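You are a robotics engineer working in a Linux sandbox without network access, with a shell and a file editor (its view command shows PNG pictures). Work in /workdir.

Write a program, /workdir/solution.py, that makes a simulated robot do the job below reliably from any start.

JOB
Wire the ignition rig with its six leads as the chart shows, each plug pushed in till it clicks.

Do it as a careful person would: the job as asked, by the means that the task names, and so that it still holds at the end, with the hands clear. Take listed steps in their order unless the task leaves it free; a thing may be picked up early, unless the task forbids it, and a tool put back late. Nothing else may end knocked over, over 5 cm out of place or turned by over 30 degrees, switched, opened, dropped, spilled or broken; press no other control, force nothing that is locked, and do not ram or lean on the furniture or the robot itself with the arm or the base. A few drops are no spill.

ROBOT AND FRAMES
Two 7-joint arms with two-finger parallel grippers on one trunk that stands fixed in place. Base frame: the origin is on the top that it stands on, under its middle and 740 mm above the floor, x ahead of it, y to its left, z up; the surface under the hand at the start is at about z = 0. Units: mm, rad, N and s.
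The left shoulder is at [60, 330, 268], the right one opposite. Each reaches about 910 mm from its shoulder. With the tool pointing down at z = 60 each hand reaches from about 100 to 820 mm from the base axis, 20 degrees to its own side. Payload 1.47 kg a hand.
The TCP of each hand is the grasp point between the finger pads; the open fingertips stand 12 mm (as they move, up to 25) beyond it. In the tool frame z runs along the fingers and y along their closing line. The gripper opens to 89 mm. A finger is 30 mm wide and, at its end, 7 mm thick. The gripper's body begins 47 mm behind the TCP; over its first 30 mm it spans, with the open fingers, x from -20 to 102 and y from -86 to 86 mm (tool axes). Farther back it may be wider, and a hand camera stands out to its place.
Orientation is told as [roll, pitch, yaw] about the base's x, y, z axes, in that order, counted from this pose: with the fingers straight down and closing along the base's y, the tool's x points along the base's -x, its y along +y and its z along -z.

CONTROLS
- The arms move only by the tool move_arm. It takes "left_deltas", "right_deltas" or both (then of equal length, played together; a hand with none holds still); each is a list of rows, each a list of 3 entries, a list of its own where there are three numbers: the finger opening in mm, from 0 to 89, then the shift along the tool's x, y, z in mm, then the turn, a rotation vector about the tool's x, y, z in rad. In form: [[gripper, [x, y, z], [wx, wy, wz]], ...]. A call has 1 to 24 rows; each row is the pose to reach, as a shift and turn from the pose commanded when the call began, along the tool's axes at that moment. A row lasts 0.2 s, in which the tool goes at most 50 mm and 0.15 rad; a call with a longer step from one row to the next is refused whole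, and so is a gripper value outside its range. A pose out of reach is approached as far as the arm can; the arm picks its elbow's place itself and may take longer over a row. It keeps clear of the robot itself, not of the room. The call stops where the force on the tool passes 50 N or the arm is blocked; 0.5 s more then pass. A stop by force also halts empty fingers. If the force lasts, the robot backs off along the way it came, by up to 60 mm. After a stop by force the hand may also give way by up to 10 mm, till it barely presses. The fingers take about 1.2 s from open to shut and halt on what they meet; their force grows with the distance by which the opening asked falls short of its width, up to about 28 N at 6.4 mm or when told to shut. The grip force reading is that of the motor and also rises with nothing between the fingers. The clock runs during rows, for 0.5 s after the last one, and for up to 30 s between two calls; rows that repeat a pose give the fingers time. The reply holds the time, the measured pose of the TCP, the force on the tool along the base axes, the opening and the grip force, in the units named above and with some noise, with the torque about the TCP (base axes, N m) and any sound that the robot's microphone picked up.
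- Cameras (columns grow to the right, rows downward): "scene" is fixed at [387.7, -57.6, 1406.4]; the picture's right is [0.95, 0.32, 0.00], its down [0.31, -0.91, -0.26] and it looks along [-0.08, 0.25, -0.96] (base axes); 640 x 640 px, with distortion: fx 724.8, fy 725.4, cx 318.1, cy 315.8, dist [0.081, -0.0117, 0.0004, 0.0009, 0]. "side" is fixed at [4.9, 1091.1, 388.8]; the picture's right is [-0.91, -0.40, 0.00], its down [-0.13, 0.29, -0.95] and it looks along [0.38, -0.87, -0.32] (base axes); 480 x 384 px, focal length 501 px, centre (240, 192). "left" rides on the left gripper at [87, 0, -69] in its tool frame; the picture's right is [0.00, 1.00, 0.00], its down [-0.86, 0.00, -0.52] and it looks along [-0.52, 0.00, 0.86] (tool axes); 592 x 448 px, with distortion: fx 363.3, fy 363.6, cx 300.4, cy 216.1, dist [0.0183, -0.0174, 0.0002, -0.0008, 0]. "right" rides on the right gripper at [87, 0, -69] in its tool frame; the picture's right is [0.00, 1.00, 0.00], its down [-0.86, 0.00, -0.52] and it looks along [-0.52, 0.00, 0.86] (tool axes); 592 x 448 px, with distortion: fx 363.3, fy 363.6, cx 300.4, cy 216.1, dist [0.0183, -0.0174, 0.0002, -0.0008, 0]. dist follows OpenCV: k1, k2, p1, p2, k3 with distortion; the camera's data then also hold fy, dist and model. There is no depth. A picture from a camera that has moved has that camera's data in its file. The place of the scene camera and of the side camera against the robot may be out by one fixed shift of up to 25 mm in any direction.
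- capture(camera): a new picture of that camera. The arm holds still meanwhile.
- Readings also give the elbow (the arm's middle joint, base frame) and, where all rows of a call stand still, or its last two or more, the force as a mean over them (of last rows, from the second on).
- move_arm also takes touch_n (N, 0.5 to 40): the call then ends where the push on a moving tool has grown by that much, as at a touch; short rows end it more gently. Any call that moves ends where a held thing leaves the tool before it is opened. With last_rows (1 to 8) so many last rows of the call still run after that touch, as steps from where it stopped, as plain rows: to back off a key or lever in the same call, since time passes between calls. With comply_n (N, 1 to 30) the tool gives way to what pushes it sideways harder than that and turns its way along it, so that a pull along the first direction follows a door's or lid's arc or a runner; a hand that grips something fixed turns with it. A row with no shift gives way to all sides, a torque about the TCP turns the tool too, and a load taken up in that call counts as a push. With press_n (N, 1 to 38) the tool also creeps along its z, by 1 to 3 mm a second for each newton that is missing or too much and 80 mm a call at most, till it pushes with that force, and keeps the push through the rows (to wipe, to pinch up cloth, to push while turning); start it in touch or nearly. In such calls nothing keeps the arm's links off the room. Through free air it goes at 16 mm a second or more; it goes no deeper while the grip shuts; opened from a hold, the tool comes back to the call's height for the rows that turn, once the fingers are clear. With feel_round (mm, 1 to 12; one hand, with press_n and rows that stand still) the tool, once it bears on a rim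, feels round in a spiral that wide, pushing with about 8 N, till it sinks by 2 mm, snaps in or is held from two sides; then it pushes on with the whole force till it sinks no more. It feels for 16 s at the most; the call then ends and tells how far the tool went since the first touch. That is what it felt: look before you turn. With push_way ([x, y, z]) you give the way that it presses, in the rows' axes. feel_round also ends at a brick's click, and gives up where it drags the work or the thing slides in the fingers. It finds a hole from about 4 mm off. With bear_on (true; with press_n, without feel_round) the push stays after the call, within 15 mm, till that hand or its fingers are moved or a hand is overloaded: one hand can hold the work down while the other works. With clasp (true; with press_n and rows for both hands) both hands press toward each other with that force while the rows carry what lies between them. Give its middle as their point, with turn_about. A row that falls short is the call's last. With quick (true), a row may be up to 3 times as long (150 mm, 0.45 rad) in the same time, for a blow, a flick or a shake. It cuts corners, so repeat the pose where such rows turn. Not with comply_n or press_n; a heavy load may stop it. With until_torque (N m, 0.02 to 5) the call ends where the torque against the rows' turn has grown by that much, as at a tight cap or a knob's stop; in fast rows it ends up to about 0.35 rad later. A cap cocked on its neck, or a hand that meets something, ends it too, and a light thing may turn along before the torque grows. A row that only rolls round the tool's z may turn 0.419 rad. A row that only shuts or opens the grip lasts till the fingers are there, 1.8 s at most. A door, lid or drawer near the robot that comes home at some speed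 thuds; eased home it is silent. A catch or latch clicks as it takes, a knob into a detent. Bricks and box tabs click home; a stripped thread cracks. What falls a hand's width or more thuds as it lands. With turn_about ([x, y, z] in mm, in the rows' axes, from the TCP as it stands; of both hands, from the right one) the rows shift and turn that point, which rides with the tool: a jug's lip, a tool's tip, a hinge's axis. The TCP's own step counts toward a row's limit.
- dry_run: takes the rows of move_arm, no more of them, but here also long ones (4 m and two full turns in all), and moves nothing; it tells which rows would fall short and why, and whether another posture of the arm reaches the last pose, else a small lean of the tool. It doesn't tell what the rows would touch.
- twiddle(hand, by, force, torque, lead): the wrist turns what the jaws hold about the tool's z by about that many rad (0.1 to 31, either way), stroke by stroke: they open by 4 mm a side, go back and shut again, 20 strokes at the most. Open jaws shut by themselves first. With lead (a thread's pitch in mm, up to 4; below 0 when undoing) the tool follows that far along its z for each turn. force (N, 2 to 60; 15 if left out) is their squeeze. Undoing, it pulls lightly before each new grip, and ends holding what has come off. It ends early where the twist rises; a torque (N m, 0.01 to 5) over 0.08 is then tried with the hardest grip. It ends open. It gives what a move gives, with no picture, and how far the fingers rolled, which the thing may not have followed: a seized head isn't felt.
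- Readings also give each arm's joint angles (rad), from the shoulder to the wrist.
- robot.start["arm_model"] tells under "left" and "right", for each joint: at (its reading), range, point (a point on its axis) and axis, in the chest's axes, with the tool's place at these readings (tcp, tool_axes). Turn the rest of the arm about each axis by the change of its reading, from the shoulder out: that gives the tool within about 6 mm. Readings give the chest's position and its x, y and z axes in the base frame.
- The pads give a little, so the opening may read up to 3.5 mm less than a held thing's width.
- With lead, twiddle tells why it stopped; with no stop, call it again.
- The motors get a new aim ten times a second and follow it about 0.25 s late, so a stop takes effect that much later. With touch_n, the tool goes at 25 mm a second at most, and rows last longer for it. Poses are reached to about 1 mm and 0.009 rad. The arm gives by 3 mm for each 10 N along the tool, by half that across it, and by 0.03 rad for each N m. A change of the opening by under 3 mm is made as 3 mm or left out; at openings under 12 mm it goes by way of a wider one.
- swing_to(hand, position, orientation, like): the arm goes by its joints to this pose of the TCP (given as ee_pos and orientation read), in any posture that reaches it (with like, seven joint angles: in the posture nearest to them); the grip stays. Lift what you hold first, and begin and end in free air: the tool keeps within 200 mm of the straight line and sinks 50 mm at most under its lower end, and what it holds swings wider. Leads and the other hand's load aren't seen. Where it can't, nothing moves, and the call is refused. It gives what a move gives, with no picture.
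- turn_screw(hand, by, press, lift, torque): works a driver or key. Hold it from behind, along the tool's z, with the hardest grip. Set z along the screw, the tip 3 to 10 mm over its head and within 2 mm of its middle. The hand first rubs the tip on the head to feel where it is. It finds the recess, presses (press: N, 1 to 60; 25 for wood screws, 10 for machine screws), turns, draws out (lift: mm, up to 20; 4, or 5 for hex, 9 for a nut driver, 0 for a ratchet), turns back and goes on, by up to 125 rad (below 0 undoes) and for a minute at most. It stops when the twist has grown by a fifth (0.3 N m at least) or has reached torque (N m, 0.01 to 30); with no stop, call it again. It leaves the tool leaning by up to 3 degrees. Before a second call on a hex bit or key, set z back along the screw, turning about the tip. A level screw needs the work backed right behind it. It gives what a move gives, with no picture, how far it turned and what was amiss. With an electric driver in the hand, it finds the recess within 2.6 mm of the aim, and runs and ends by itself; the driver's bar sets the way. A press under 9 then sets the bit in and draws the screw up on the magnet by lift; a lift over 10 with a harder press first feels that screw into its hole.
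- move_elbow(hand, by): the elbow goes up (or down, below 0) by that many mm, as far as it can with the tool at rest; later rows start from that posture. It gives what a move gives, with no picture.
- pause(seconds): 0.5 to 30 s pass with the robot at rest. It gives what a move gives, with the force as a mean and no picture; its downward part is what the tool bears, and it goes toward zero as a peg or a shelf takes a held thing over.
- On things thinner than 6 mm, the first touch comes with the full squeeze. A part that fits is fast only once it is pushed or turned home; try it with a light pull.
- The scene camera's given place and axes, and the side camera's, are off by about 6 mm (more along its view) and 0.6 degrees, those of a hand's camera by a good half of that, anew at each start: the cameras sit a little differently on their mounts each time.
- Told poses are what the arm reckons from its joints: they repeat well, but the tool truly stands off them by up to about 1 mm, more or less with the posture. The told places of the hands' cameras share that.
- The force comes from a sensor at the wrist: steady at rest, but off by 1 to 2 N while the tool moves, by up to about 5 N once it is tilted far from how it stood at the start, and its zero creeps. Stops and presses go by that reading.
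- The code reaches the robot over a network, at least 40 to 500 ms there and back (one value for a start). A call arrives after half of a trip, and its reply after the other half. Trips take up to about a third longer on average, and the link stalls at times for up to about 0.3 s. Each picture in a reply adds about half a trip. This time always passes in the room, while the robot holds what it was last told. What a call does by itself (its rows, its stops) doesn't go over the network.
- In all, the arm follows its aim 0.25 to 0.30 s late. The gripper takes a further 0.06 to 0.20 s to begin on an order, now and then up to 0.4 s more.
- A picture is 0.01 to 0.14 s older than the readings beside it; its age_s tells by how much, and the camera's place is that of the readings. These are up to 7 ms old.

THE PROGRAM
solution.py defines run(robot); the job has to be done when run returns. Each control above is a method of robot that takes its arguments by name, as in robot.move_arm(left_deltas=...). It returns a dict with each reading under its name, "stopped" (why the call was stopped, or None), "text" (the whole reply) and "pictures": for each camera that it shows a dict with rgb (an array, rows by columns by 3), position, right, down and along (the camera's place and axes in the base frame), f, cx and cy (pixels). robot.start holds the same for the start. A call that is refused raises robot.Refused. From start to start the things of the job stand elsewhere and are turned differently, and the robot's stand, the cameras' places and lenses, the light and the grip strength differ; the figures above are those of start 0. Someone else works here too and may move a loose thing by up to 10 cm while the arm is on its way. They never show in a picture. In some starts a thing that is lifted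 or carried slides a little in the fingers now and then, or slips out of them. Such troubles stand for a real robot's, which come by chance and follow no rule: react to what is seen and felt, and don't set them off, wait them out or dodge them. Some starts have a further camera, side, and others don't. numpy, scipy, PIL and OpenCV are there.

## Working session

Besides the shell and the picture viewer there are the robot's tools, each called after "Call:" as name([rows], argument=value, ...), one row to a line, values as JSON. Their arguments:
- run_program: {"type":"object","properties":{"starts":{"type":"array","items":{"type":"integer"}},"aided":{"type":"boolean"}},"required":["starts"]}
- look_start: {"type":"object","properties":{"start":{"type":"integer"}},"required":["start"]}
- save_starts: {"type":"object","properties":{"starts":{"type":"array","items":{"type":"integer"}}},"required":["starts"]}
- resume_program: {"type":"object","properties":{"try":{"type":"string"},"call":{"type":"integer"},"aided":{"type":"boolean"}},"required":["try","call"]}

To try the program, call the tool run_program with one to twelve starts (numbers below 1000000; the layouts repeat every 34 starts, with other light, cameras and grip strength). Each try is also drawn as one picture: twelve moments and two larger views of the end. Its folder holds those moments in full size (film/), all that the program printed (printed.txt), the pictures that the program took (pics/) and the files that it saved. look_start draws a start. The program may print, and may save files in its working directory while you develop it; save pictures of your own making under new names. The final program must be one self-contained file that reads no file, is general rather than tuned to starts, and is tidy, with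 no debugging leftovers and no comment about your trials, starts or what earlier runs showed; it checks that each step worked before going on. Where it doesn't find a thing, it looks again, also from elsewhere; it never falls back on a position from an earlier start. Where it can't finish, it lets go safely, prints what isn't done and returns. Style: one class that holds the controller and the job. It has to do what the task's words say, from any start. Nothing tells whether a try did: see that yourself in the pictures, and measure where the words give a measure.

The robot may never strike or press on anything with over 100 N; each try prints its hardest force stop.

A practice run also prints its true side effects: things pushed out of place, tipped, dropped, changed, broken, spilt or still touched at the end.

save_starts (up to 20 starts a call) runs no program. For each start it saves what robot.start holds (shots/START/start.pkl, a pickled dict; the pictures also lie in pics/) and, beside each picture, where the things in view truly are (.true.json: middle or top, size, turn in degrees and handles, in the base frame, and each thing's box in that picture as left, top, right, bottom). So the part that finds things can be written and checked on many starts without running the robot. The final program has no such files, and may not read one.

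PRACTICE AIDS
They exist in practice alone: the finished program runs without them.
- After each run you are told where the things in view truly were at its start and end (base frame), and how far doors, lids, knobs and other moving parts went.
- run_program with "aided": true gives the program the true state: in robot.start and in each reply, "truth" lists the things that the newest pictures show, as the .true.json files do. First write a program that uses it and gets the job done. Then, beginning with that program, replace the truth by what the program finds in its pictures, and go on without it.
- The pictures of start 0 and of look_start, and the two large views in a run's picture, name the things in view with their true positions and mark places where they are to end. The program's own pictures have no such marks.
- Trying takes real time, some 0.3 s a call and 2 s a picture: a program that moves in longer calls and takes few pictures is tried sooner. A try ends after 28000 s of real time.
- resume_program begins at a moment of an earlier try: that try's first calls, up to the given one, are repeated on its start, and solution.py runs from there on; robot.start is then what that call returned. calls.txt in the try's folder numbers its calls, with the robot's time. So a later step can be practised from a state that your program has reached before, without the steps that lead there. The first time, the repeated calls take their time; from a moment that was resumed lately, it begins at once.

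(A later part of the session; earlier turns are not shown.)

```bash
cd /workdir; cat src/p2a_rig.py src/p2b_chart.py
```

```text
    # ------------------------------------------------------------- the rig

    @staticmethod
    def rig_picture(x, y):
        """How the rig looks from above, at these places in its frame."""
        def box(cx, cy, hx, hy):
            return (abs(x - cx) < hx) & (abs(y - cy) < hy)

        image = np.zeros(x.shape + (3,), np.float32) + (55, 130, 95)
        image[box(0, 0, 114, 204)] = (190, 155, 80)
        image[box(-64, 0, 25, 86) | box(-62, 150, 38, 32) | box(-62, -150, 38, 32)] = (55, 57, 60)
        image[box(LABEL_X, 0, 6, 80)] = (140, 140, 140)
        image[box(-78, 156, 15, 25)] = (205, 170, 35)
        image[box(*SOCKETS["battery"], 13, 13)] = (195, 50, 55)
        image[box(*SOCKETS["switch"], 13, 13)] = (45, 85, 195)
        for name in "ABCD":
            cx, cy = SOCKETS[name]
            image[np.hypot(x - CYLINDER_X, y - cy) < 28] = (45, 45, 45)
            image[box(CYLINDER_X, cy, 12, 12)] = (180, 180, 180)
            image[box(cx, cy, 13, 13)] = (235, 235, 230)
        return image

    def search_rig(self, view, step=6.0):
        """The rig's likeliest pose in one picture, with the match's score."""
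        def channels(rgb):
            r, g, b = np.moveaxis(rgb, -1, 0)
            return np.float32(np.dstack([(r + g + b) / 4, r - g, (r + g) / 2 - b]))

        points = self.lattice([420, 0, MOUTH_Z - 5], [1, 0, 0], [0, 1, 0], 600, 840, step)
        ground = self.sample(cv2.GaussianBlur(view.rgb, (0, 0), 1.5), self.project(view, points), np.nan)
        seen = ~np.isnan(ground[..., 0])
        if seen.sum() < 500:
            return 0.0, None
        ground[~seen] = np.median(ground[seen], axis=0)
        ground = channels(ground)
        best = (0.0, None)
        for yaw in np.radians(np.arange(-90, 91, 5)):
            reach = abs(self.turn(UP * yaw)) @ [120, 210, 0]
            local = self.lattice([0, 0, 0], [1, 0, 0], [0, 1, 0], reach[0], reach[1], step) @ self.turn(UP * yaw)
            pattern = cv2.GaussianBlur(channels(self.rig_picture(local[..., 0], local[..., 1])), (0, 0), 0.8)
            score, cell = self.peak(cv2.matchTemplate(ground, pattern, cv2.TM_CCOEFF_NORMED))
            if score > best[0]:
                best = (score, np.array([420 + cell[0] * step, cell[1] * step, 0.0, yaw]))
        return best

    @staticmethod
    def rig_marks():
        """The rig's small marks: place, half size of the pattern, and its brightness at (x, y)."""
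        def disc(radius):
            return lambda x, y: np.clip((np.hypot(x, y) - radius) * 2, -1, 1)

        def ring(radius):
            return lambda x, y: np.exp(-((np.hypot(x, y) - radius) / 0.7) ** 2)

        def label(hx, hy):
            return lambda x, y: np.where((abs(x) < hx - 2) & (abs(y) < hy - 2), 0.3,
                                         np.clip(np.minimum(hx - abs(x), hy - abs(y)) * 2, -1, 1))

        marks = {}
        for name, (x, y) in SOCKETS.items():
            if name in "ABCD":
                marks[name] = ((x, y, MOUTH_Z), 5.5, disc(2.4))
                marks["cylinder " + name] = ((CYLINDER_X, y, CYLINDER_Z), 18, label(12, 12))
            else:
                marks[name] = ((x, y, MOUTH_Z), 5.5, ring(2.7 if name.isdigit() else 3.6))
                if abs(y) < 100:
                    marks["label " + name] = ((LABEL_X, y, MOUTH_Z), 11, label(6.5, 9.3))
        for sx, sy in itertools.product((-1, 1), repeat=2):
            marks[f"screw {sx} {sy}"] = ((sx * SCREW[0], sy * SCREW[1], SCREW[2]), 6, disc(4))
        return marks

    def find_mark(self, view, mark, reach, least=0.6):
        """Where a mark of the rig is in the picture, or None."""
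        place, half, brightness = mark
        step = max(0.35, reach / 25)
        local = self.lattice([0, 0, 0], [1, 0, 0], [0, 1, 0], half, half, step)
        pattern = cv2.GaussianBlur(np.float32(brightness(local[..., 0], local[..., 1])), (0, 0), 0.5 / step)
        points = self.from_rig(self.lattice(place, [1, 0, 0], [0, 1, 0], half + reach, half + reach, step))
        patch = self.sample(view.rgb[..., 1], self.project(view, points), np.nan)
        if np.isnan(patch).any():
            return None
        score, cell = self.peak(cv2.matchTemplate(np.float32(patch), pattern, cv2.TM_CCOEFF_NORMED))
        if score < least:
            return None
        return self.project(view, self.from_rig(np.array(place) + [cell[0] * step, cell[1] * step, 0]))

    def sight_marks(self, view, reach):
        """The rig's marks that a picture shows, without those that disagree with the rest; None if too few."""
        found = [(mark[0], self.find_mark(view, mark, reach)) for name, mark in self.rig_marks().items()
                 if reach < 10 or name.startswith("cylinder")]
        found = [(place, pixel) for place, pixel in found if pixel is not None]
        if len(found) < 2:
            return None
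        places, pixels = map(np.array, zip(*found))
        misses = pixels - self.project(view, self.from_rig(places))
        kept = np.linalg.norm(misses - np.median(misses, 0), axis=1) < reach / 2
        return Item(view=view, places=places[kept], pixels=pixels[kept]) if kept.sum() >= 2 else None

    def fit_rig(self, sightings):
        """Fits the rig's pose and the mounts of the hands' cameras to marks that were sighted.

        The marks of one picture share the arm's error, so their common miss counts for less."""
        def misses(x):
            mounts = dict(zip(HANDS, x[4:].reshape(2, 6)))
            errors = [self.project(seen.view, self.from_rig(seen.places, x[:4]), mounts[seen.view.name]) - seen.pixels
                      for seen in sightings]
            errors = [(error - (1 - (1 + 8 * len(error)) ** -0.5) * error.mean(0)).ravel() / 0.2 for error in errors]
            return np.concatenate(errors + [x[4:] / np.tile(np.repeat([3, 0.006], 3), 2), x[2:3]])

        guess = np.concatenate([self.rig] + [self.mount[hand] for hand in HANDS])
        fit = least_squares(misses, guess, loss="soft_l1", x_scale="jac", max_nfev=25).x
        self.rig, self.mount = fit[:4], dict(zip(HANDS, fit[4:].reshape(2, 6)))
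        for socket, plug in self.seated.items():
            plug.front = self.mouth(socket)

    # ----------------------------------------------------------- the chart

    def chart_frame(self, chart):
        """The middle of the sheet's foot and its right, up and front, from (X, Y, yaw, lean)."""
        x, y, yaw, lean = chart
        back = self.heading(self.rig[3] + yaw)
        right, up = np.cross(back, UP), np.cos(lean) * UP + np.sin(lean) * back
        return self.from_rig([x, y, 8.0]), np.array([right, up, np.cross(right, up)])

    def on_chart(self, chart, places):
        foot, frame = self.chart_frame(chart)
        return foot + np.asarray(places, float) @ frame[:2]

    @staticmethod
    def chart_picture(a, b):
        """The brightness of the chart's printed parts, without its wires."""
        image = np.full(a.shape, 200, np.float32)
        image[(abs(abs(a) - 163) < 32) & (abs(b - 71.5) < 29.5)] = 170
        image[(abs(a) < 105.5) & (abs(b - 71.5) < 29.5)] = 45
        for place in np.arange(-85, 86, 34):
            image[np.hypot(a - place, b - 86.5) < 4.7] = 220
            image[(abs(a - place) < 6) & (abs(b - 59) < 11)] = 150
        for place in CHART_POSTS.values():
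            image[np.hypot(a - place, b - 236.5) < 25.5] = 140
            image[(abs(a - place) < 8) & (abs(b - 236.5) < 16)] = 70
        return image

    def chart_sample(self, view, chart, places):
        """The picture's brightness at these places on the sheet; nan where it doesn't show them."""
        pixels = self.project(view, self.on_chart(chart, places))
        grey = self.sample(view.rgb[..., 1], pixels, np.nan)
        return np.where(self.sample(self.colour_maps(view, "orange").known, pixels) > 0.5, grey, np.nan)

    def find_chart(self, views):
        """The chart's pose (X, Y, yaw, lean) in the rig's frame, and how well it matches."""
        places = self.lattice([0, 150], [0, 1], [1, 0], 120, 201, 1.5)
        printed = cv2.GaussianBlur(self.chart_picture(places[..., 0], places[..., 1]), (0, 0), 1)
        wide = self.lattice([0, 150], [0, 1], [1, 0], 150, 330, 3)
        best = (0.0, None)
        for x, yaw in itertools.product(range(120, 221, 20), np.radians(np.arange(-20, 21, 5))):
            chart = np.array([x, 0, yaw, np.pi / 6])
            grey = np.float32(self.chart_sample(views[0], chart, wide))
            if np.isnan(grey).mean() < 0.7:
                grey[np.isnan(grey)] = np.nanmean(grey)
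                score, cell = self.peak(cv2.matchTemplate(grey, printed[::2, ::2], cv2.TM_CCOEFF_NORMED))
                if score > best[0]:
                    best = (score, chart + 3 * cell[1] * np.array([np.sin(yaw), -np.cos(yaw), 0, 0]))
        if best[1] is None:
            return 0.0, None

        def misses(chart, blur):
            errors = []
            for view in views:
                grey = np.float32(self.chart_sample(view, chart, places))
                seen = ~np.isnan(grey)
                error = np.zeros(grey.shape, np.float32)
                if seen.mean() > 0.2:
                    error[seen] = grey[seen] * printed[seen].mean() / grey[seen].mean() - printed[seen]
                errors.append(cv2.GaussianBlur(error, (0, 0), blur)[::2, ::2].ravel())
            return np.concatenate(errors)

        chart = best[1]
        for blur in (8, 3, 1):
            for _ in range(5):
                steps = np.diag([1, 1, 0.005, 0.005]) * blur / 2
                slopes = np.stack([misses(chart + step, blur) - misses(chart - step, blur) for step in steps], 1) / 2
                chart = chart - np.linalg.lstsq(slopes, misses(chart, blur), rcond=None)[0] @ steps
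        grey = self.chart_sample(views[0], chart, places)
        seen = ~np.isnan(grey)
        return (np.corrcoef(grey[seen], printed[seen])[0, 1] if seen.mean() > 0.5 else 0.0), chart

    def read_chart(self, views, chart):
        """Which post each numbered socket is joined to, or None if the lines aren't plain."""
        def drawn(view, number, post):
            ends = np.array([[CHART_STRIP[number], 113], [CHART_POSTS[post], 173]])
            normal = self.unit((ends[1] - ends[0])[::-1] * [1, -1])
            places = np.linspace(*ends, 40)[:, None] + np.arange(-8, 8.1, 0.5)[:, None] * normal
            grey = self.chart_sample(view, chart, places)
            grey = grey[~np.isnan(grey).any(1)]
            if len(grey) < 25:
                return 0.0
            profile = np.median(grey / np.median(grey, axis=1, keepdims=True), axis=0)
            return (profile[6:-6] - np.maximum(profile[:-12], profile[12:])).max()

        lines = {(number, post): max(drawn(view, number, post) for view in views)
                 for number in CHART_STRIP for post in CHART_POSTS}
        wires = sorted(lines, key=lines.get, reverse=True)
        plain = lines[wires[3]] > 0.05 and lines[wires[4]] < 0.5 * lines[wires[3]]
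        plan = dict(wires[:4])
        return plan if plain and len(set(plan.values())) == 4 else None
```

```bash
cd /workdir; cat src/p3_plugs.py src/p4_cords.py
```

```text
    # ----------------------------------------------------------- the plugs

    def colour_maps(self, view, colour):
        """Where the picture has this colour, how strongly, and where nothing can be told."""
        if colour in view.maps:
            return view.maps[colour]
        r, g, b = np.moveaxis(cv2.GaussianBlur(view.rgb, (0, 0), 0.7), -1, 0)
        hue = (g - b) / np.maximum(r - b, 1)
        if colour == "blue":
            mask = (b - r > 0.42 * b + 6) & (b - g > 0.22 * b + 4)
            strength = view.rgb[..., 2] - 0.5 * view.rgb[..., 0] - 0.5 * view.rgb[..., 1]
        else:
            mask = (r - g > 0.3 * r + 4) & ((hue > 0.18) & (hue < 0.56) if colour == "orange" else abs(hue) < 0.18)
            strength = view.rgb[..., 0] - view.rgb[..., 1]
        known = np.ones(mask.shape, np.uint8)
        if view.name in HANDS:
            known[self.finger_zone(view) & (np.maximum(g, b) < 95) & (abs(r - g) < 14) & (abs(b - g) < 14)] = 0
        if colour != "orange":
            x, y = SOCKETS["battery" if colour == "red" else "switch"]
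            corners = list(itertools.product((x - 14.5, x + 14.5), (y - 14.5, y + 14.5), (26, MOUTH_Z + 0.5)))
            cv2.fillConvexPoly(known, cv2.convexHull(np.int32(self.project(view, self.from_rig(corners)).round())), 0)
        solid = cv2.morphologyEx(np.uint8(mask), cv2.MORPH_CLOSE, np.ones((3, 3), np.uint8))
        view.maps[colour] = Item(mask=np.float32(mask), strength=strength, known=np.float32(known),
                                 depth=cv2.distanceTransform(solid, cv2.DIST_L2, 5))
        return view.maps[colour]

    @staticmethod
    def finger_zone(view):
        zone = np.zeros(view.rgb.shape[:2], bool)
        zone[int(view.centre[1] + 0.11 * view.focal[1]):] = True
        return zone

    def across(self, axis):
        """Two unit vectors square to an axis; the first is level."""
        side = np.cross(UP, axis)
        side = self.unit(side if np.linalg.norm(side) > 0.02 else np.cross([1, 0, 0], axis))
        return side, np.cross(axis, side)

    @staticmethod
    def plug_parts(faceted):
        """The corners of a plug's body and of its boot, as (along, side, up)."""
        def ring(along, radius, count):
            angle = (np.arange(count) + 0.5) * 2 * np.pi / count
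            return np.c_[np.full(count, along), radius * np.cos(angle), radius * np.sin(angle)]

        radius, count = (PLUG_RADIUS / np.cos(np.pi / 8), 8) if faceted else (6.9, 16)
        return (np.r_[ring(0, radius, count), ring(-BODY_LENGTH, radius, count)],
                np.r_[ring(-BODY_LENGTH, 4.0, 16), ring(-BOOT_END, 2.75, 16)])

    def outline_edges(self, view, colour, front, frame, faceted, reach):
        """Pairs points of a plug's outline with the colour edges near them in the picture.

        Returns the points in the plug's frame, their normals, the edges' pixels and the
        number of points that were looked for."""
        maps = self.colour_maps(view, colour)
        points, normals, hulls = [], [], []
        for corners in self.plug_parts(faceted):
            pixels = self.project(view, front + corners @ frame)
            order = cv2.convexHull(np.float32(pixels), returnPoints=False).ravel()
            for i, j in zip(order, np.roll(order, -1)):
                step = pixels[j] - pixels[i]
                normal = self.unit([step[1], -step[0]])
                normal *= np.sign(normal @ (pixels[i] - pixels.mean(0)))
                count = int(round(np.linalg.norm(step) / 2))
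                for t in (np.arange(count) + 0.5) / max(count, 1):
                    point = corners[i] + t * (corners[j] - corners[i])
                    if not hulls or cv2.pointPolygonTest(hulls[0], tuple(pixels[i] + t * step), True) < -2:
                        points.append(point)
                        normals.append(normal)
            hulls.append(np.float32(pixels[order]))
        if not points:
            return np.zeros((0, 3)), np.zeros((0, 2)), np.zeros((0, 2)), 0
        points, normals = np.array(points), np.array(normals)
        pixels = self.project(view, front + points @ frame)
        offsets = np.arange(-reach - 2, reach + 2.01, 0.5)
        lines = pixels[:, None] + offsets[:, None] * normals[:, None]
        strength, mask = self.sample(maps.strength, lines), self.sample(maps.mask, lines)
        drop = (strength[:, 2:-6] - strength[:, 6:-2]) * (mask[:, :-8] > 0.5) * (mask[:, 8:] < 0.5)
        best = np.argmax(drop, axis=1)
        window = np.take_along_axis(strength, best[:, None] + np.arange(9), axis=1)
        slope = np.maximum(-np.diff(window, axis=1), 0) ** 2
        offset = offsets[best] + (slope @ (np.arange(8) + 0.5)) * 0.5 / np.maximum(slope.sum(1), 1e-6)
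        visible = self.sample(maps.known, pixels - 1.5 * normals) > 0.5
        good = (drop.max(1) > 10) & visible
        return points[good], normals[good], (pixels + offset[:, None] * normals)[good], int(visible.sum())

    def fit_plug(self, views, colour, front, axis, side=None, trust=(8.0, 0.5), bounds=None):
        """Fits a plug's outline to the pictures, from a guess that is good to about trust (mm, rad).

        With side (the normal of a flat that is known) the eight flats are modelled, else a cylinder.
        bounds(front, axis) gives further misses to keep small."""
        first = self.across(axis)[0] if side is None else self.unit(side - (side @ axis) * axis)
        guess = np.array([axis, first, np.cross(axis, first)])
        middle = front - axis * BODY_LENGTH / 2
        weights = np.r_[np.full(3, 1 / trust[0]), np.full(2, 1 / trust[1]), 3.0]

        def pose(x):
            frame = guess @ self.turn(x[3:5] @ guess[1:]).T
            return middle + x[:3] + frame[0] * BODY_LENGTH / 2, frame

        def misses(x):
            place, frame = pose(x)
            errors = [((self.project(view, place + points @ frame) - pixels) * normals).sum(1) + x[5]
                      for view, (points, normals, pixels, _) in zip(views, edges)]
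            return np.concatenate(errors + [x * weights, bounds(place, frame[0]) if bounds else []])

        x = np.zeros(6)
        for reach in (5, 3, 1.5):
            edges = [self.outline_edges(view, colour, *pose(x), side is not None, reach) for view in views]
            counts = np.cumsum([len(edge[0]) for edge in edges])
            for _ in range(4):
                errors = misses(x)
                slopes = np.stack([(misses(x + step) - errors) / 1e-3 for step in np.eye(6) * 1e-3], 1)
                weight = np.where(np.arange(len(errors)) < counts[-1], 1 / (1 + (errors / (0.35 * reach)) ** 2), 1)
                x = x - np.linalg.solve(slopes.T @ (slopes * weight[:, None]), slopes.T @ (errors * weight))
        hits = [part.sum() for part in np.split(abs(misses(x)) < 1.0, counts)]
        shares = sorted((hit / edge[3] for hit, edge in zip(hits, edges) if edge[3] >= 15), reverse=True)
        place, frame = pose(x)
        return Item(colour=colour, front=place, axis=frame[0], views=len(shares),
                    support=float(np.mean(shares[:max(2, len(shares) - 1)])) if shares else 0.0)

    def settled(self, views, plug):
        """The plug fitted again as lying on the table, if it is about that low."""
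        def lowest(front, axis):
            return min(front[2] - BODY_LENGTH * max(axis[2], 0) - PLUG_RADIUS * np.hypot(*axis[:2]),
                       front[2] + PIN_LENGTH[plug.colour] * axis[2] - 1.3)

        if lowest(plug.front, plug.axis) > 4:
            return plug
        flat = abs(plug.axis[2]) < 0.09
        return self.fit_plug(views, plug.colour, plug.front, plug.axis, self.across(plug.axis)[0] if flat else None,
                             bounds=lambda front, axis: [30 * lowest(front, axis), 1000 * flat * axis[2]])

    def plug_guesses(self, views, colour, seed):
        """The likeliest (front, axis) of a plug that has this point inside its body."""
        axes = np.array([np.cos(pitch) * self.heading(angle) - np.sin(pitch) * UP
                         for pitch in np.radians([-50, -25, 0, 20, 40, 60, 75, 88])
                         for angle in np.linspace(0, 2 * np.pi, max(1, int(26 * np.cos(pitch))), endpoint=False)])
        shifts = np.arange(5.0, 24, 3)
        fronts = (seed + shifts[:, None, None] * axes).reshape(-1, 3)
        axes = np.tile(axes, (len(shifts), 1))
        along, radius = np.array([-2.5, -7, -14, -21, -26, -33]), np.array([2.5, 5.5, 5.5, 5.5, 3.5, 2.7])
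        score = np.zeros(len(axes))
        for view in views:
            maps, sight = self.colour_maps(view, colour), seed - self.placed(view)[0]
            scale = view.focal[0] / np.linalg.norm(sight)
            pixels = self.project(view, fronts[:, None] + along[:, None] * axes[:, None])
            inside = np.minimum(self.sample(maps.depth, pixels) / (radius * scale), 1).mean(1)
            side = self.unit(np.cross(axes, sight))
            ahead = np.cross(self.unit(sight), side)
            bulge = 7 * abs(axes @ self.unit(sight))[:, None]
            rim = [fronts + s * axes + sign * 9.5 * side for s in (-4, -14, -24) for sign in (-1, 1)]
            rim += [fronts + (bulge + 3) * ahead + sign * 3 * side for sign in (-1, 0, 1)]
            rim += [fronts - BODY_LENGTH * axes - (bulge + 4) * ahead + sign * 6 * side for sign in (-1, 1)]
            outside = self.sample(maps.mask * maps.known, self.project(view, np.stack(rim, 1))).mean(1)
            score += inside - outside
        lowest = np.minimum(fronts[:, 2], fronts[:, 2] - BODY_LENGTH * axes[:, 2])
        score -= 0.1 * np.maximum(4 - lowest, 0)
        guesses = []
        for i in np.argsort(-score)[:200]:
            if len(guesses) < 3 and score[i] > score.max() - 0.5 and all(axes[i] @ axis < 0.8 for _, axis in guesses):
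                guesses.append((fronts[i], axes[i]))
        return guesses

    def plug_seeds(self, views, colour):
        """Points that lie well inside this colour in two pictures or more, the best first."""
        heights = np.r_[6.5:170:3.0]
        points = []
        for view in views:
            maps, eye = self.colour_maps(view, colour), self.placed(view)[0]
            depth = maps.depth * maps.known
            ridge = (depth >= cv2.dilate(depth, np.ones((3, 3))) - 0.5) & (depth > 2.8 * view.focal[0] / eye[2])
            pixels = np.argwhere(ridge)[:, ::-1]
            if len(pixels):
                pixels = pixels[np.unique(pixels // 4, axis=0, return_index=True)[1]]
                rays = self.rays(view, pixels)
                rays = rays[rays[:, 2] < -0.3]
                points.append((eye + rays[:, None] * ((heights - eye[2]) / rays[:, 2:])[..., None]).reshape(-1, 3))
        if not points:
            return np.zeros((0, 3))
        points = np.concatenate(points)
        points = points[(abs(self.to_rig(points)[:, :2]) < (560, 640)).all(1)]
        votes, score = np.zeros(len(points)), -points[:, 2] / 600
        for view in views:
            maps, pixels = self.colour_maps(view, colour), self.project(view, points)
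            size = self.sample(maps.depth, pixels) * np.linalg.norm(points - self.placed(view)[0], axis=1) / view.focal[0]
            known = self.sample(maps.known, pixels) > 0.5
            votes += known & (size > 3)
            score += np.where(known, np.minimum(size / 6.5, 1) - 0.4, 0)
        keep = (votes >= 2) & (score > 0.25)
        return points[keep][np.argsort(-score[keep])]

    def find_plugs(self, views, colour):
        """The loose plugs of this colour that two or more of the pictures show."""
        seeds, fits = self.plug_seeds(views, colour), []
        seated, plugs = [plug for plug in self.seated.values() if plug.colour == colour], []
        for plug in seated:
            seeds = seeds[sum(self.covers(view, plug, seeds).astype(int) for view in views) < 2]
        for _ in range(16):
            if not len(seeds):
                break
            tries = [self.fit_plug(views, colour, *guess) for guess in self.plug_guesses(views, colour, seeds[0])]
            tries = [fit for fit in tries if fit.views >= 2 and fit.support > 0.5 and self.has_room(fit)]
            spent = np.linalg.norm(seeds - seeds[0], axis=1) < 8
            if tries:
                fits.append(max(tries, key=lambda fit: fit.support))
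                if fits[-1].support > 0.75:
                    spent |= sum(self.covers(view, fits[-1], seeds).astype(int) for view in views) >= 2
            seeds = seeds[~spent]
        for fit in sorted(fits, key=lambda fit: -fit.support):
            body = fit.front - np.linspace(4, 24, 6)[:, None] * fit.axis
            own = 0
            for view in views:
                shown = self.sample(self.colour_maps(view, colour).mask, self.project(view, body)) > 0.5
                for plug in seated + plugs:
                    shown &= ~self.covers(view, plug, body)
                own += shown.mean() > 0.6
            if own >= 2:
                plugs.append(fit)
        plugs = [self.settled(views, plug) for plug in plugs]
        return [plug for plug in plugs if plug.support > 0.5][:PLUG_COUNT[colour] - len(seated)]

    def has_room(self, plug):
        """Whether a plug could be there: not in the table, in a coloured socket or in a seated plug."""
        body = plug.front - np.array([3, 14, 25])[:, None] * plug.axis
        gaps = [self.rod_gap(body, other.front, other.front + BOOT_END * UP, 10) for other in self.seated.values()]
        gaps += [self.box_gap(self.to_rig(body) - [*SOCKETS[socket], 0], np.array([-14, -14, 0]), [14, 14, MOUTH_Z]) - 2
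                 for socket in ("battery", "switch")]
        return min(np.min(gaps), body[1, 2] - 2) > 0

    def covers(self, view, plug, points):
        """Which of the points lie on the plug as this view sees them."""
        ends = self.project(view, [plug.front, plug.front - plug.axis * BOOT_END])
        span, offset = ends[1] - ends[0], self.project(view, points) - ends[0]
        miss = offset - np.clip(offset @ span / max(span @ span, 1e-6), 0, 1)[:, None] * span
        return np.linalg.norm(miss, axis=1) < 7 * view.focal[0] / np.linalg.norm(plug.front - self.placed(view)[0])

    @staticmethod
    def middle(plug):
        return plug.front - plug.axis * BODY_LENGTH / 2

    # ----------------------------------------------------------- the cords

    def cord_map(self, view, colour):
        """A picture in which the cord of a lead with plugs of this colour is bright."""
        if (colour, "cord") not in view.maps:
            rgb = cv2.GaussianBlur(view.rgb, (0, 0), 0.8)
            r, g, b = np.moveaxis(rgb, -1, 0)
            level = cv2.GaussianBlur(rgb.mean(2), (0, 0), 12) + 25
            bright = {"orange": rgb.min(2), "red": r - np.maximum(g, b), "blue": 1.3 * (b - np.maximum(r, g))}[colour]
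            view.maps[colour, "cord"] = bright, level
        return view.maps[colour, "cord"]

    def cord_evidence(self, views, colour, points, ways):
        """How clearly the pictures show a cord that runs these ways through these points, up to 1."""
        total, count = np.zeros(len(points)), np.zeros(len(points))
        for view in views:
            bright, level = self.cord_map(view, colour)
            pixels = self.project(view, points)
            width = 2.8 * view.focal[0] / np.linalg.norm(points - self.placed(view)[0], axis=1) + 1.2
            side = self.unit((self.project(view, points + ways) - pixels)[:, ::-1] * [1, -1]) * width[:, None]
            middle = self.sample(bright, pixels)
            ridge = middle - np.maximum(self.sample(bright, pixels + side), self.sample(bright, pixels - side))
            known = self.sample(self.colour_maps(view, "orange").known, pixels) > 0.5
            total += known * (middle > 0) * np.tanh(np.maximum(ridge, 0) / (0.4 * self.sample(level, pixels, 1.0)))
            count += known
        return total / np.maximum(count, 2)

    def trace_cord(self, views, plug, others, step=6.0, beam=250):
        """Follows a plug's cord through the pictures.

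        Returns, for each of the other plugs that it may lead to, an item with the two ends,
        the cord's points and a score of up to 1; the likeliest comes first."""
        bends = np.array([(0, 0)] + [(bend * np.cos(angle), bend * np.sin(angle))
                                     for bend, count in ((0.1, 6), (0.22, 8), (0.4, 8))
                                     for angle in np.arange(count) * 2 * np.pi / count])
        jitter = np.array(list(itertools.product((-1.2, 0, 1.2), repeat=2))) @ self.across(plug.axis)
        paths = (plug.front - BOOT_END * plug.axis + jitter)[:, None]
        ways, curls, scores = np.tile(-plug.axis, (9, 1)), np.zeros((9, 3)), np.zeros(9)
        found = {}
        for length in np.arange(step, CORD_LENGTH + 25, step):
            side = self.unit(np.cross(ways, [0.01, 0.02, 1]))
            changes = bends @ np.stack([side, np.cross(ways, side)], 1)
            turned = self.unit((ways + 0.6 * curls)[:, None] + changes).reshape(-1, 3)
            parents = np.repeat(np.arange(len(paths)), len(bends))
            points = paths[parents, -1] + step * turned
            totals = (scores[parents] + self.cord_evidence(views, plug.colour, points, turned)
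                      - 6 * (changes ** 2).sum(2).ravel() - 0.4 * np.maximum(1 - points[:, 2], 0))
            order = np.argsort(-totals)[:10 * beam]
            cells = np.round(np.c_[points[order] / 2.5, turned[order] * 3]).astype(int)
            order = order[np.sort(np.unique(cells, axis=0, return_index=True)[1])[:beam]]
            paths = np.concatenate([paths[parents[order]], points[order, None]], 1)
            ways, curls, scores = turned[order], turned[order] - ways[parents[order]], totals[order]
            for index, other in enumerate(others if length > CORD_LENGTH - 60 else ()):
                gaps = np.linalg.norm(paths[:, -1] - other.front + BOOT_END * other.axis, axis=1)
                rest = max(CORD_LENGTH - length, 0) * self.holds(self.seated.values(), other)
                gaps = np.maximum(gaps - 0.7 * rest, 0)
                strain = (0.3 * gaps + 4 * (1 - ways @ other.axis) * (rest < 20)
                          + 0.3 * max(abs(length + rest - CORD_LENGTH) - 6, 0))
                ends = (scores - strain) * step / (length + rest / 2) - (gaps > 12)
                best = np.argmax(ends)
                if ends[best] > (found[index].score if index in found else 0.0):
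                    found[index] = Item(ends=(plug, other), points=paths[best], score=float(ends[best]))
        return sorted(found.values(), key=lambda cord: -cord.score)
```

```bash
cd /workdir; cat src/p5_arms.py src/p6_look.py
```

```text
    # ------------------------------------------------- the arms and the room

    def arm_model(self, hand):
        model, chest = self.robot.start["arm_model"][hand], np.array(self.robot.start["chest position"])
        low, high = np.array(model["range"], float).T
        return Item(at=np.array(model["at"]), low=low, high=high, points=np.array(model["point"]) + chest,
                    axes=self.unit(model["axis"]), tcp=np.array(model["tcp"]) + chest,
                    tool=Rotation.from_matrix(np.array(model["tool_axes"]).T).as_matrix())

    def joints(self, hand):
        return np.array(self.state[hand + "_joint angles"], float)

    def pose(self, hand):
        """The measured place and axes (as columns) of a hand's TCP."""
        turned = Rotation.from_euler("xyz", self.state[hand + "_orientation"]).as_matrix()
        return np.array(self.state[hand + "_ee_pos"], float), turned @ TOOL_AT_REST

    def chain(self, hand, q):
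        """The tool's pose and the joints' axes for one posture or an array of them."""
        model = self.models[hand]
        turn, shift = np.broadcast_to(np.eye(3), q.shape[:-1] + (3, 3)), 0.0
        points, axes = [], []
        for i in range(7):
            points.append(turn @ model.points[i] + shift)
            axes.append(turn @ model.axes[i])
            angle, cross = (q[..., i] - model.at[i])[..., None, None], np.cross(np.eye(3), model.axes[i])
            turn = turn @ (np.eye(3) + np.sin(angle) * cross + (1 - np.cos(angle)) * (cross @ cross))
            shift = points[-1] - turn @ model.points[i]
        return Item(tcp=turn @ model.tcp + shift, tool=turn @ model.tool,
                    points=np.stack(points, -2), axes=np.stack(axes, -2))

    def follow(self, hand, q, position, tool, steps):
        """Takes postures to these poses by the least motion; also tells which got there."""
        model = self.models[hand]
        for _ in range(steps):
            arm = self.chain(hand, q)
            miss = np.concatenate([(position - arm.tcp) / 300, np.cross(arm.tool, tool, axis=-2).sum(-1) / 2], -1)
            slopes = np.concatenate([np.cross(arm.axes, arm.tcp[..., None, :] - arm.points) / 300, arm.axes], -1)
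            step = slopes @ np.linalg.solve(slopes.swapaxes(-1, -2) @ slopes + 1e-3 * np.eye(6), miss[..., None])
            step = step[..., 0] / np.maximum(abs(step).max(-2) / 0.5, 1)
            q = np.clip(q + step, model.low, model.high)
        return q, (np.linalg.norm(miss, axis=-1) < 0.02) & ((arm.tool * tool).sum((-1, -2)) > 2)

    def joint_room(self, hand, q):
        """How far a posture is from the ends of its joints and from the stretched arm."""
        model = self.models[hand]
        return np.minimum(np.minimum(q - model.low, model.high - q).min(-1), q[..., 3] - 0.55)

    def balls(self, hand, q, opening):
        """The arm (nine balls from the shoulder on) and then the hand, as centres and radii."""
        arm = self.chain(hand, q)
        shoulder, elbow, wrist = (arm.points[..., i, :] for i in (1, 3, 5))
        links = [shoulder + share * (elbow - shoulder) for share in (0, 0.35, 0.68, 1)]
        links += [wrist - back * self.models[hand].axes[0, 2] * arm.axes[..., 4, :] for back in (290, 195, 100, 0)]
        links.append(arm.tcp - 235 * arm.tool[..., 2])
        own = HAND_BALLS[:, :3] + HAND_BALLS[:, 4:] * [0, opening / 2, 0]
        centres = np.concatenate([np.stack(links, -2), arm.tcp[..., None, :] + own @ arm.tool.swapaxes(-1, -2)], -2)
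        return centres, np.r_[85, 80, 75, 90, 70, 65, 65, 62, 55, HAND_BALLS[:, 3]]

    def room_gap(self, points):
        """How far points are from the back of the bench, the chart, the mast and the arms' columns."""
        chart, wider = (np.array([135, 0, 0, np.pi / 6]), 140) if self.chart is None else (self.chart, 3)
        foot, frame = self.chart_frame(chart)
        sheet = (points - foot) @ frame.T
        beyond = np.stack([abs(sheet[..., 0]) - CHART_SIZE[0] / 2 - wider, sheet[..., 2] - 3, points[..., 2] - 275], -1)
        gaps = [BACK_X - self.to_rig(points)[..., 0], self.box_gap(beyond, -np.inf, 0)]
        gaps += [self.rod_gap(points, *rod) for rod in MAST]
        gaps += [self.rod_gap(points, model.points[0] * [1, 1, 0], model.points[0], 58) for model in self.models.values()]
        return np.min(gaps, 0)

    def cord_top(self):
        return min(max([110 if self.seated else 85] + [cord.points[:, 2].max() for cord in self.cords]), 150)

    def clearance(self, hand, q, opening, flying=False, other=None):
        """The least gap of an arm to the room, to itself and to the other arm.

        A flying hand also has to stay over the table, the rig and the cords; else the links alone."""
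        centres, radii = self.balls(hand, q, opening)
        gaps = self.room_gap(centres[..., 2:, :]) - radii[2:]
        gaps[..., 0] = np.maximum(gaps[..., 0], 30)
        low = slice(2, None if flying else 9)
        top = self.cord_top() if flying else 80
        corner = np.array([*BOARD, top]) + (40 * flying, 40 * flying, 0)
        below = np.minimum(self.box_gap(self.to_rig(centres[..., low, :]), -corner, corner),
                           centres[..., low, 2] - 50 * flying) - radii[low]
        own = np.linalg.norm(centres[..., 7:, None, :] - centres[..., None, :3, :], axis=-1) - radii[7:, None] - radii[:3]
        fellow = HANDS[hand == "left"]
        places, sizes = self.balls(fellow, self.joints(fellow) if other is None else other, WIDE_OPEN)
        apart = (centres ** 2).sum(-1)[..., None] + (places ** 2).sum(-1) - 2 * centres @ places.T
        apart = np.sqrt(np.maximum(apart, 0)) - radii[:, None] - sizes
        return np.min([gaps.min(-1), below.min(-1), own.min((-1, -2)) + 10, apart.min((-1, -2)) - 10], 0)

    def postures(self, hand, positions, tools):
        """Postures that reach these poses with the elbow up, and the index of the pose for each."""
        offset = positions - 200 * tools[..., 2] - self.models[hand].points[0]
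        seeds = np.array([(-0.8 * swivel, -0.1, swivel, 2.0, roll, bend, spin)
                          for swivel, roll, bend in ((0, 0, 1.3), (-0.6, -0.9, 1.2), (0.6, 0.9, 1.2),
                                                     (0.6, -0.9, 1.2), (-0.6, 0.9, 1.2))
                          for spin in (-2.0, 0.0, 2.0)])
        q = np.tile(seeds, (len(positions), 1, 1))
        q[..., 0] += self.models[hand].axes[0, 2] * np.arctan2(offset[:, 1], offset[:, 0])[:, None]
        index = np.repeat(np.arange(len(positions)), len(seeds))
        q, reached = self.follow(hand, q.reshape(-1, 7), positions[index], tools[index], 18)
        good = reached & (self.joint_room(hand, q) > 0.08) & (abs(q[:, 2]) < 1.6)
        q, index = q[good], index[good]
        kept = np.unique(np.c_[index, np.round(q[:, 2::2] / 0.7)], axis=0, return_index=True)[1]
        return q[kept], index[kept]

    def rehearse(self, hand, q, positions, tools, opening, flying=False, other=None):
        """Plays paths (an array of them, pose after pose) on the model.

        Returns each one's last posture, its least joint room and its least clearance."""
        room, postures = np.full(q.shape[:-1], np.inf), []
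        for i in range(positions.shape[-2]):
            last, (q, reached) = q, self.follow(hand, q, positions[..., i, :], tools[..., i, :, :], 3)
            smooth = reached & (abs(q - last).max(-1) < 0.7)
            room = np.minimum(room, np.where(smooth, self.joint_room(hand, q), -1))
            postures.append(q)
        gap, alive = np.full(room.shape, -1.0), room > 0
        gap[alive] = self.clearance(hand, np.stack(postures, -2)[alive], opening, flying, other).min(-1)
        return q, room, gap

    # -------------------------------------------------------------- moving

    def line(self, start, end, step=30.0, angle=0.11):
        """The poses of a straight move, without its start."""
        spin = Rotation.from_matrix(end[1] @ start[1].T).as_rotvec()
        count = int(np.ceil(max(np.linalg.norm(end[0] - start[0]) / step, np.linalg.norm(spin) / angle, 1)))
        return [(start[0] + (end[0] - start[0]) * t, self.turn(spin * t) @ start[1])
                for t in np.arange(1, count + 1) / count]

    def take_in(self, reply):
        self.state = reply
        self.heard += reply.get("heard", "")
        if reply.get("heard"): self.note("   heard", reply["heard"])  #DBG

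    def force(self, hand):
        return np.array(self.state[hand + "_wrist_force"], float)

    def rows(self, hand, poses):
        position, tool = self.aim[hand]
        return [[float(self.opening[hand]), ((place - position) @ tool).tolist(),
                 Rotation.from_matrix(tool.T @ axes).as_rotvec().tolist()] for place, axes in poses]

    def in_reach(self, hand, poses):
        reply = self.robot.dry_run(**{hand + "_deltas": self.rows(hand, poses)})
        if "short" in reply["text"]: self.note("   dry run:", reply["text"])  #DBG
        return "short" not in reply["text"]

    def play(self, hand, poses, opening=None, **options):
        """Moves a hand through poses that are a row apart; returns why it stopped, or None."""
        if opening is not None:
            self.opening[hand] = opening
        for first in range(0, len(poses), 24):
            rows = self.rows(hand, poses[first:first + 24])
            self.take_in(self.robot.move_arm(**{hand + "_deltas": rows}, **options))
            self.aim[hand] = poses[first + len(rows) - 1]
            reset = "commanded pose" in self.state["text"]
            if self.state["stopped"] or reset: self.note("   stop:", [l[:90] for l in self.state["text"].split("\n") if not l.startswith(("left", "right_", "right j", "chest", "time", "heard"))], self.force(hand))  #DBG
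            if self.state["stopped"] or reset:
                self.aim[hand] = self.pose(hand)
                return self.state["stopped"] or "fell short"
        return None

    def move(self, hand, *ends, step=30.0, **options):
        """Moves a hand straight to one pose after another."""
        poses = [self.aim[hand]]
        for end in ends:
            poses += self.line(poses[-1], end, step)
        return self.play(hand, poses[1:], **options)

    def shift(self, hand, by, **options):
        return self.move(hand, (self.aim[hand][0] + by, self.aim[hand][1]), **options)

    def grip(self, hand, opening):
        self.play(hand, [self.aim[hand]], opening)
        return self.state[hand + "_gripper_width"]

    def swing_gaps(self, hand, first, second):
        """The least clearance of swings from some postures to others, but for their very ends."""
        first, second = np.broadcast_arrays(first, second)
        shares = np.linspace(0, 1, 19)[:, None]
        q = first[..., None, :] + shares * (second - first)[..., None, :]
        tcp = self.chain(hand, q).tcp
        strays = np.linalg.norm(tcp - tcp[..., :1, :] - shares * (tcp[..., -1:, :] - tcp[..., :1, :]), axis=-1).max(-1)
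        sinks = tcp[..., [0, -1], 2].min(-1) - tcp[..., 2].min(-1)
        gaps = self.clearance(hand, q, self.opening[hand], flying=True)
        allowed = np.minimum(gaps[..., :1] - 3 + 200 * shares[:, 0], gaps[..., -1:] - 3 + 200 * shares[::-1, 0])
        return np.where((strays < 180) & (sinks < 40), (gaps - np.minimum(allowed, 30)).min(-1), -np.inf)

    def route(self, hand, goal):
        """Postures to swing through to reach this one, with the arm clear all the way, or None."""
        start = self.joints(hand)
        if self.swing_gaps(hand, start, goal) >= 0:
            return [goal]
        random = np.random.default_rng(0)
        vias = start + np.clip(random.uniform(-0.25, 1.25, (240, 1)) + random.normal(0, 0.12, (240, 7)), 0, 1) * (goal - start)
        folded = FOLDED + random.normal(0, 0.25, (240, 7)) + vias * [1, 0, 0, 0, 0, 0, 1]
        vias += random.uniform(0, 1, (240, 1)) * (folded - vias)
        vias = vias[(self.joint_room(hand, vias) > 0.1) & (self.clearance(hand, vias, self.opening[hand], True) > 30)]
        nodes = np.r_[[start], vias, [goal]]
        lengths = np.linalg.norm(nodes[:, None] - nodes, axis=-1) + 1
        checked = np.zeros(len(nodes), bool)
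        cost, before = np.r_[0, np.full(len(nodes) - 1, np.inf)], np.zeros(len(nodes), int)
        arrives = self.swing_gaps(hand, nodes, goal) >= 0
        for _ in range(30):
            rank = np.where(checked, np.inf, cost + lengths[:, -1] + 2 * ~arrives)
            here = np.argmin(rank)
            if not np.isfinite(rank[here]):
                break
            if arrives[here]:
                path = [goal]
                while here:
                    path, here = [nodes[here]] + path, before[here]
                return path
            checked[here] = True
            better = np.flatnonzero(cost[here] + lengths[here] < cost)
            better = better[self.swing_gaps(hand, nodes[here], nodes[better]) >= 0]
            cost[better], before[better] = cost[here] + lengths[here, better], here
        return None

    def swing(self, hand, q, pose=None):
        arm = self.chain(hand, q)
        position, tool = (arm.tcp, arm.tool) if pose is None else pose
        try:
            self.take_in(self.robot.swing_to(
                hand=hand, position=position.tolist(), like=q.tolist(),
                orientation=Rotation.from_matrix(tool @ TOOL_AT_REST).as_euler("xyz").tolist()))
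        except self.robot.Refused as refusal:
            self.note("   swing refused:", refusal)  #DBG
            return False
        self.note("   swing", hand, q.round(2), "off", (self.joints(hand) - q).round(2), self.state["stopped"] or "")  #DBG
        self.aim[hand] = self.pose(hand) if self.state["stopped"] else (position, tool)
        return not self.state["stopped"]

    def glide(self, hand, pose, like=None):
        """Takes the empty hand straight to a pose, if that is clear and ends near the posture like."""
        poses = self.line(self.aim[hand], pose, 40)
        positions, tools = map(np.array, zip(*poses))
        start = self.joints(hand)[None]
        q, room, gap = self.rehearse(hand, start, positions[None], tools[None], self.opening[hand], flying=True)
        least = self.clearance(hand, np.r_[start, q], self.opening[hand], True).min() - 3
        if room[0] < 0.05 or gap[0] < min(least, 20) or (like is not None and abs(q[0] - like).max() > 0.25):
            return False
        return self.play(hand, poses) is None

    def travel(self, hand, q, pose=None):
        """Takes the empty hand to a posture (and exactly to its pose, if given)."""
        if pose is not None and self.glide(hand, pose, q):
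            return True
        for _ in range(6):
            path = self.route(hand, q)
            if path is None or not self.swing(hand, path[0], pose if len(path) == 1 else None):
                if path is None: self.note("   no route", hand, self.joints(hand), q.round(2))  #DBG
                return False
            if len(path) == 1:
                return True
        return False

    def parking(self, hand):
        """The folded posture that keeps an arm farthest from the work."""
        q = np.tile(PARKED, (25, 1))
        q[:, 0] = np.linspace(-1.9, 1.9, 25)
        centres, radii = self.balls(hand, q, WIDE_OPEN)
        work = self.from_rig([(x, y, 400) for x in (-150, 0) for y in range(-400, 401, 100)])
        away = -(1 / np.linalg.norm(centres[:, 3:11, None] - work, axis=-1) ** 4).sum((1, 2))
        gaps = (self.room_gap(centres[:, 3:]) - radii[3:]).min(-1)
        first = np.argmin(abs(q[:, 0] - self.joints(hand)[0]) + 10 * (gaps < 30))
        open_way = [gaps[min(i, first):max(i, first) + 1].min() >= 30 for i in range(len(q))]
        return q[np.argmax(np.where(open_way, away, -np.inf))]

    def park(self, hand):
        goal = np.r_[self.parked[hand][:6], np.clip(self.joints(hand)[6], -1.5, 1.5)]
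        return abs(self.joints(hand) - goal)[:6].max() < 0.3 or self.travel(hand, goal)

    # ------------------------------------------------------------- looking

    def capture(self, camera):
        self.shots = getattr(self, "shots", 0) + 1  #DBG
        reply = self.robot.capture(camera=camera)
        self.truth = reply.get("truth", [])  #DBG
        self.heard += reply.get("heard", "")
        return self.make_view(camera, reply["pictures"][camera])

    def use(self, hand):
        """Makes this the working hand, with the other one out of its way."""
        if not self.park(HANDS[hand == "left"]):
            return False
        self.active = hand
        return True

    def look_plans(self, target, toward, distance):
        """Ways to take three pictures of a place from about this direction, the easiest first."""
        first, second = self.across(toward)
        offsets = np.array([(0, 0)] + [(r * np.cos(a), r * np.sin(a)) for r in (110, 220) for a in np.arange(6) * np.pi / 3])
        offsets, rolls = np.repeat(offsets, 8, 0), np.tile(np.arange(8) * np.pi / 4, len(offsets))
        corners = rolls[:, None] + np.arange(3) * 2 * np.pi / 3
        spread = offsets[:, None] + 75 * self.heading(corners)[..., :2]
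        eyes = target + distance * toward + spread @ [first, second]
        down = (self.heading(rolls)[:, :2] @ [first, second])[:, None]
        along = self.unit(self.unit(target - eyes) + 0.1 * down)
        right = self.unit(np.cross(down, along))
        tools = np.stack([right, np.cross(along, right), along], -1) @ CAMERA_AXES
        positions = eyes - tools @ CAMERA_IN_TOOL
        plans = []
        for hand in HANDS:
            q, index = self.postures(hand, positions[:, 0], tools[:, 0])
            other = self.parked[HANDS[hand == "left"]]
            _, room, gap = self.rehearse(hand, q, positions[index], tools[index], WIDE_OPEN, True, other)
            cost = (np.linalg.norm(offsets[index], axis=1) / 110 + 0.3 * np.linalg.norm(q - self.joints(hand), axis=1)
                    + 1.5 * (hand != self.active) + 3 * np.maximum(0.4 - room, 0) + np.maximum(50 - gap, 0) / 25)
            plans += [Item(hand=hand, q=q[i], poses=list(zip(positions[index[i]], tools[index[i]])), cost=cost[i])
                      for i in np.flatnonzero((room > 0.08) & (gap > 15))]
        return sorted(plans, key=lambda plan: plan.cost)

    def look(self, target, toward=UP, distance=350.0, hands=HANDS):
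        """Pictures of a place from one of the hands; none if it can't be seen."""
        plans = self.look_plans(np.asarray(target, float), self.unit(toward), distance)
        for plan in [plan for plan in plans if plan.hand in hands][:12:3]:
            hand = plan.hand
            self.note("look", hand, self.to_rig(target).round(), "cost %.1f" % plan.cost)  #DBG
            if not self.use(hand) or not self.travel(hand, plan.q, plan.poses[0]):
                continue
            if self.opening[hand] != WIDE_OPEN:
                self.grip(hand, WIDE_OPEN)
            views = [self.capture(hand)]
            for pose in plan.poses[1:]:
                if self.glide(hand, pose):
                    views.append(self.capture(hand))
            if len(views) > 1:
                self.refine(views)
                return views
        return []

    def calibrate(self, hands):
        """Looks at the rig, to know where it stands as this hand's camera sees it."""
        for place in ((0, 0, 40), (-30, 90, 40), (-30, -90, 40)):
            views, before = self.look(self.from_rig(place), distance=310, hands=hands), (self.rig, self.mount)
            if views and not self.sightings:
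                self.rig = max((self.search_rig(view) for view in views), key=lambda found: found[0])[1]
            for reach in (22, 6, 2):
                sightings = list(filter(None, (self.sight_marks(view, reach) for view in views)))
                self.fit_rig(self.sightings + sightings)
            self.note("rig", self.rig, [len(seen.places) for seen in sightings], self.mount)  #DBG
            if sum(len(seen.places) for seen in sightings) > 22:
                self.sightings += sightings
                return True
            self.rig, self.mount = before
        return False

    def calibrated(self, hand):
        """The number of pictures that the mount of this hand's camera is fitted to."""
        return sum(seen.view.name == hand for seen in self.sightings)

    def refine(self, views):
        """Betters the calibration with further pictures, till there are plenty."""
        if views and 0 < self.calibrated(views[0].name) < 30:
            sightings = filter(None, (self.sight_marks(view, 4) for view in views))
            self.sightings += [seen for seen in sightings if len(seen.places) > 2]
            self.fit_rig(self.sightings)
            self.note("   refined", self.rig * [1, 1, 1, 1000], self.mount[views[0].name] * [1, 1, 1, 1000, 1000, 1000])  #DBG

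    def in_sight(self, views, point):
        """Whether two of the pictures or more would show a thing at this point."""
        around = point + 18 * np.r_[np.eye(3)[:2], -np.eye(3)[:2]]
        return sum(self.sample(self.colour_maps(view, "orange").known, self.project(view, around)).min() > 0.5
                   for view in views) >= 2

    def survey(self, target, toward=UP):
        """Looks at a place and brings what is known of the plugs and cords there up to date."""
        views = self.look(target, toward)
        if views and not self.calibrated(views[0].name) and not self.calibrate([views[0].name]):
            return []
        if views:
            self.take_stock(views)
        return views

    def take_stock(self, views):
        found = [plug for colour in PIN_LENGTH for plug in self.find_plugs(views, colour)]
        for (index, plug), old in itertools.product(enumerate(found), self.loose):
            if np.linalg.norm(plug.front - old.front) < 6 and plug.axis @ old.axis > 0.98:
                vars(old).update(vars(plug))
                found[index] = old
        self.loose = found + [old for old in self.loose if not self.in_sight(views, self.middle(old))
                              and all(np.linalg.norm(self.middle(old) - self.middle(new)) > 12 for new in found)]
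        known = self.loose + list(self.seated.values())
        cords = []
        for plug in list(self.seated.values()) + found:
            settled = any(cord.score > 0.8 and self.holds(cord.ends, plug) for cord in cords)
            if self.in_sight(views, self.middle(plug)) and not settled:
                others = [other for other in known if other is not plug and other.colour == plug.colour]
                cords += [cord for cord in self.trace_cord(views, plug, others) if cord.score > 0.3]
        cords += [cord for cord in self.cords if all(self.holds(known, end) for end in cord.ends)]
        self.cords = []
        for cord in sorted(cords, key=lambda cord: -cord.score):
            if not any(self.holds(other.ends, end) for other in self.cords for end in cord.ends):
                self.cords.append(cord)
        for plug in found: self.note("   plug", plug.colour, self.to_rig(plug.front).round(1), "az %.0f pitch %.0f" % (np.degrees(np.arctan2(plug.axis[1], plug.axis[0]) - self.rig[3]), np.degrees(np.arcsin(-plug.axis[2]))), "support %.2f" % plug.support)  #DBG
        for name, plug in self.seated.items():  #DBG
            if self.in_sight(views, self.middle(plug)): fit = self.fit_plug(views, plug.colour, plug.front, plug.axis, trust=(3, 0.05)); self.note("   seated", name, fit.front - plug.front, "%.2f" % fit.support, fit.views)  #DBG
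        for cord in self.cords: self.note("   cord", [self.to_rig(end.front).round() for end in cord.ends], "score %.2f top %.0f" % (cord.score, cord.points[:, 2].max()))  #DBG
        import pickle; pickle.dump((self.rig, self.mount, self.chart, self.loose, self.seated, self.cords, {h: self.joints(h) for h in HANDS}), open("stock_%03d.pkl" % self.shots, "wb"))  #DBG

    @staticmethod
    def holds(things, thing):
        return any(thing is other for other in things)
```

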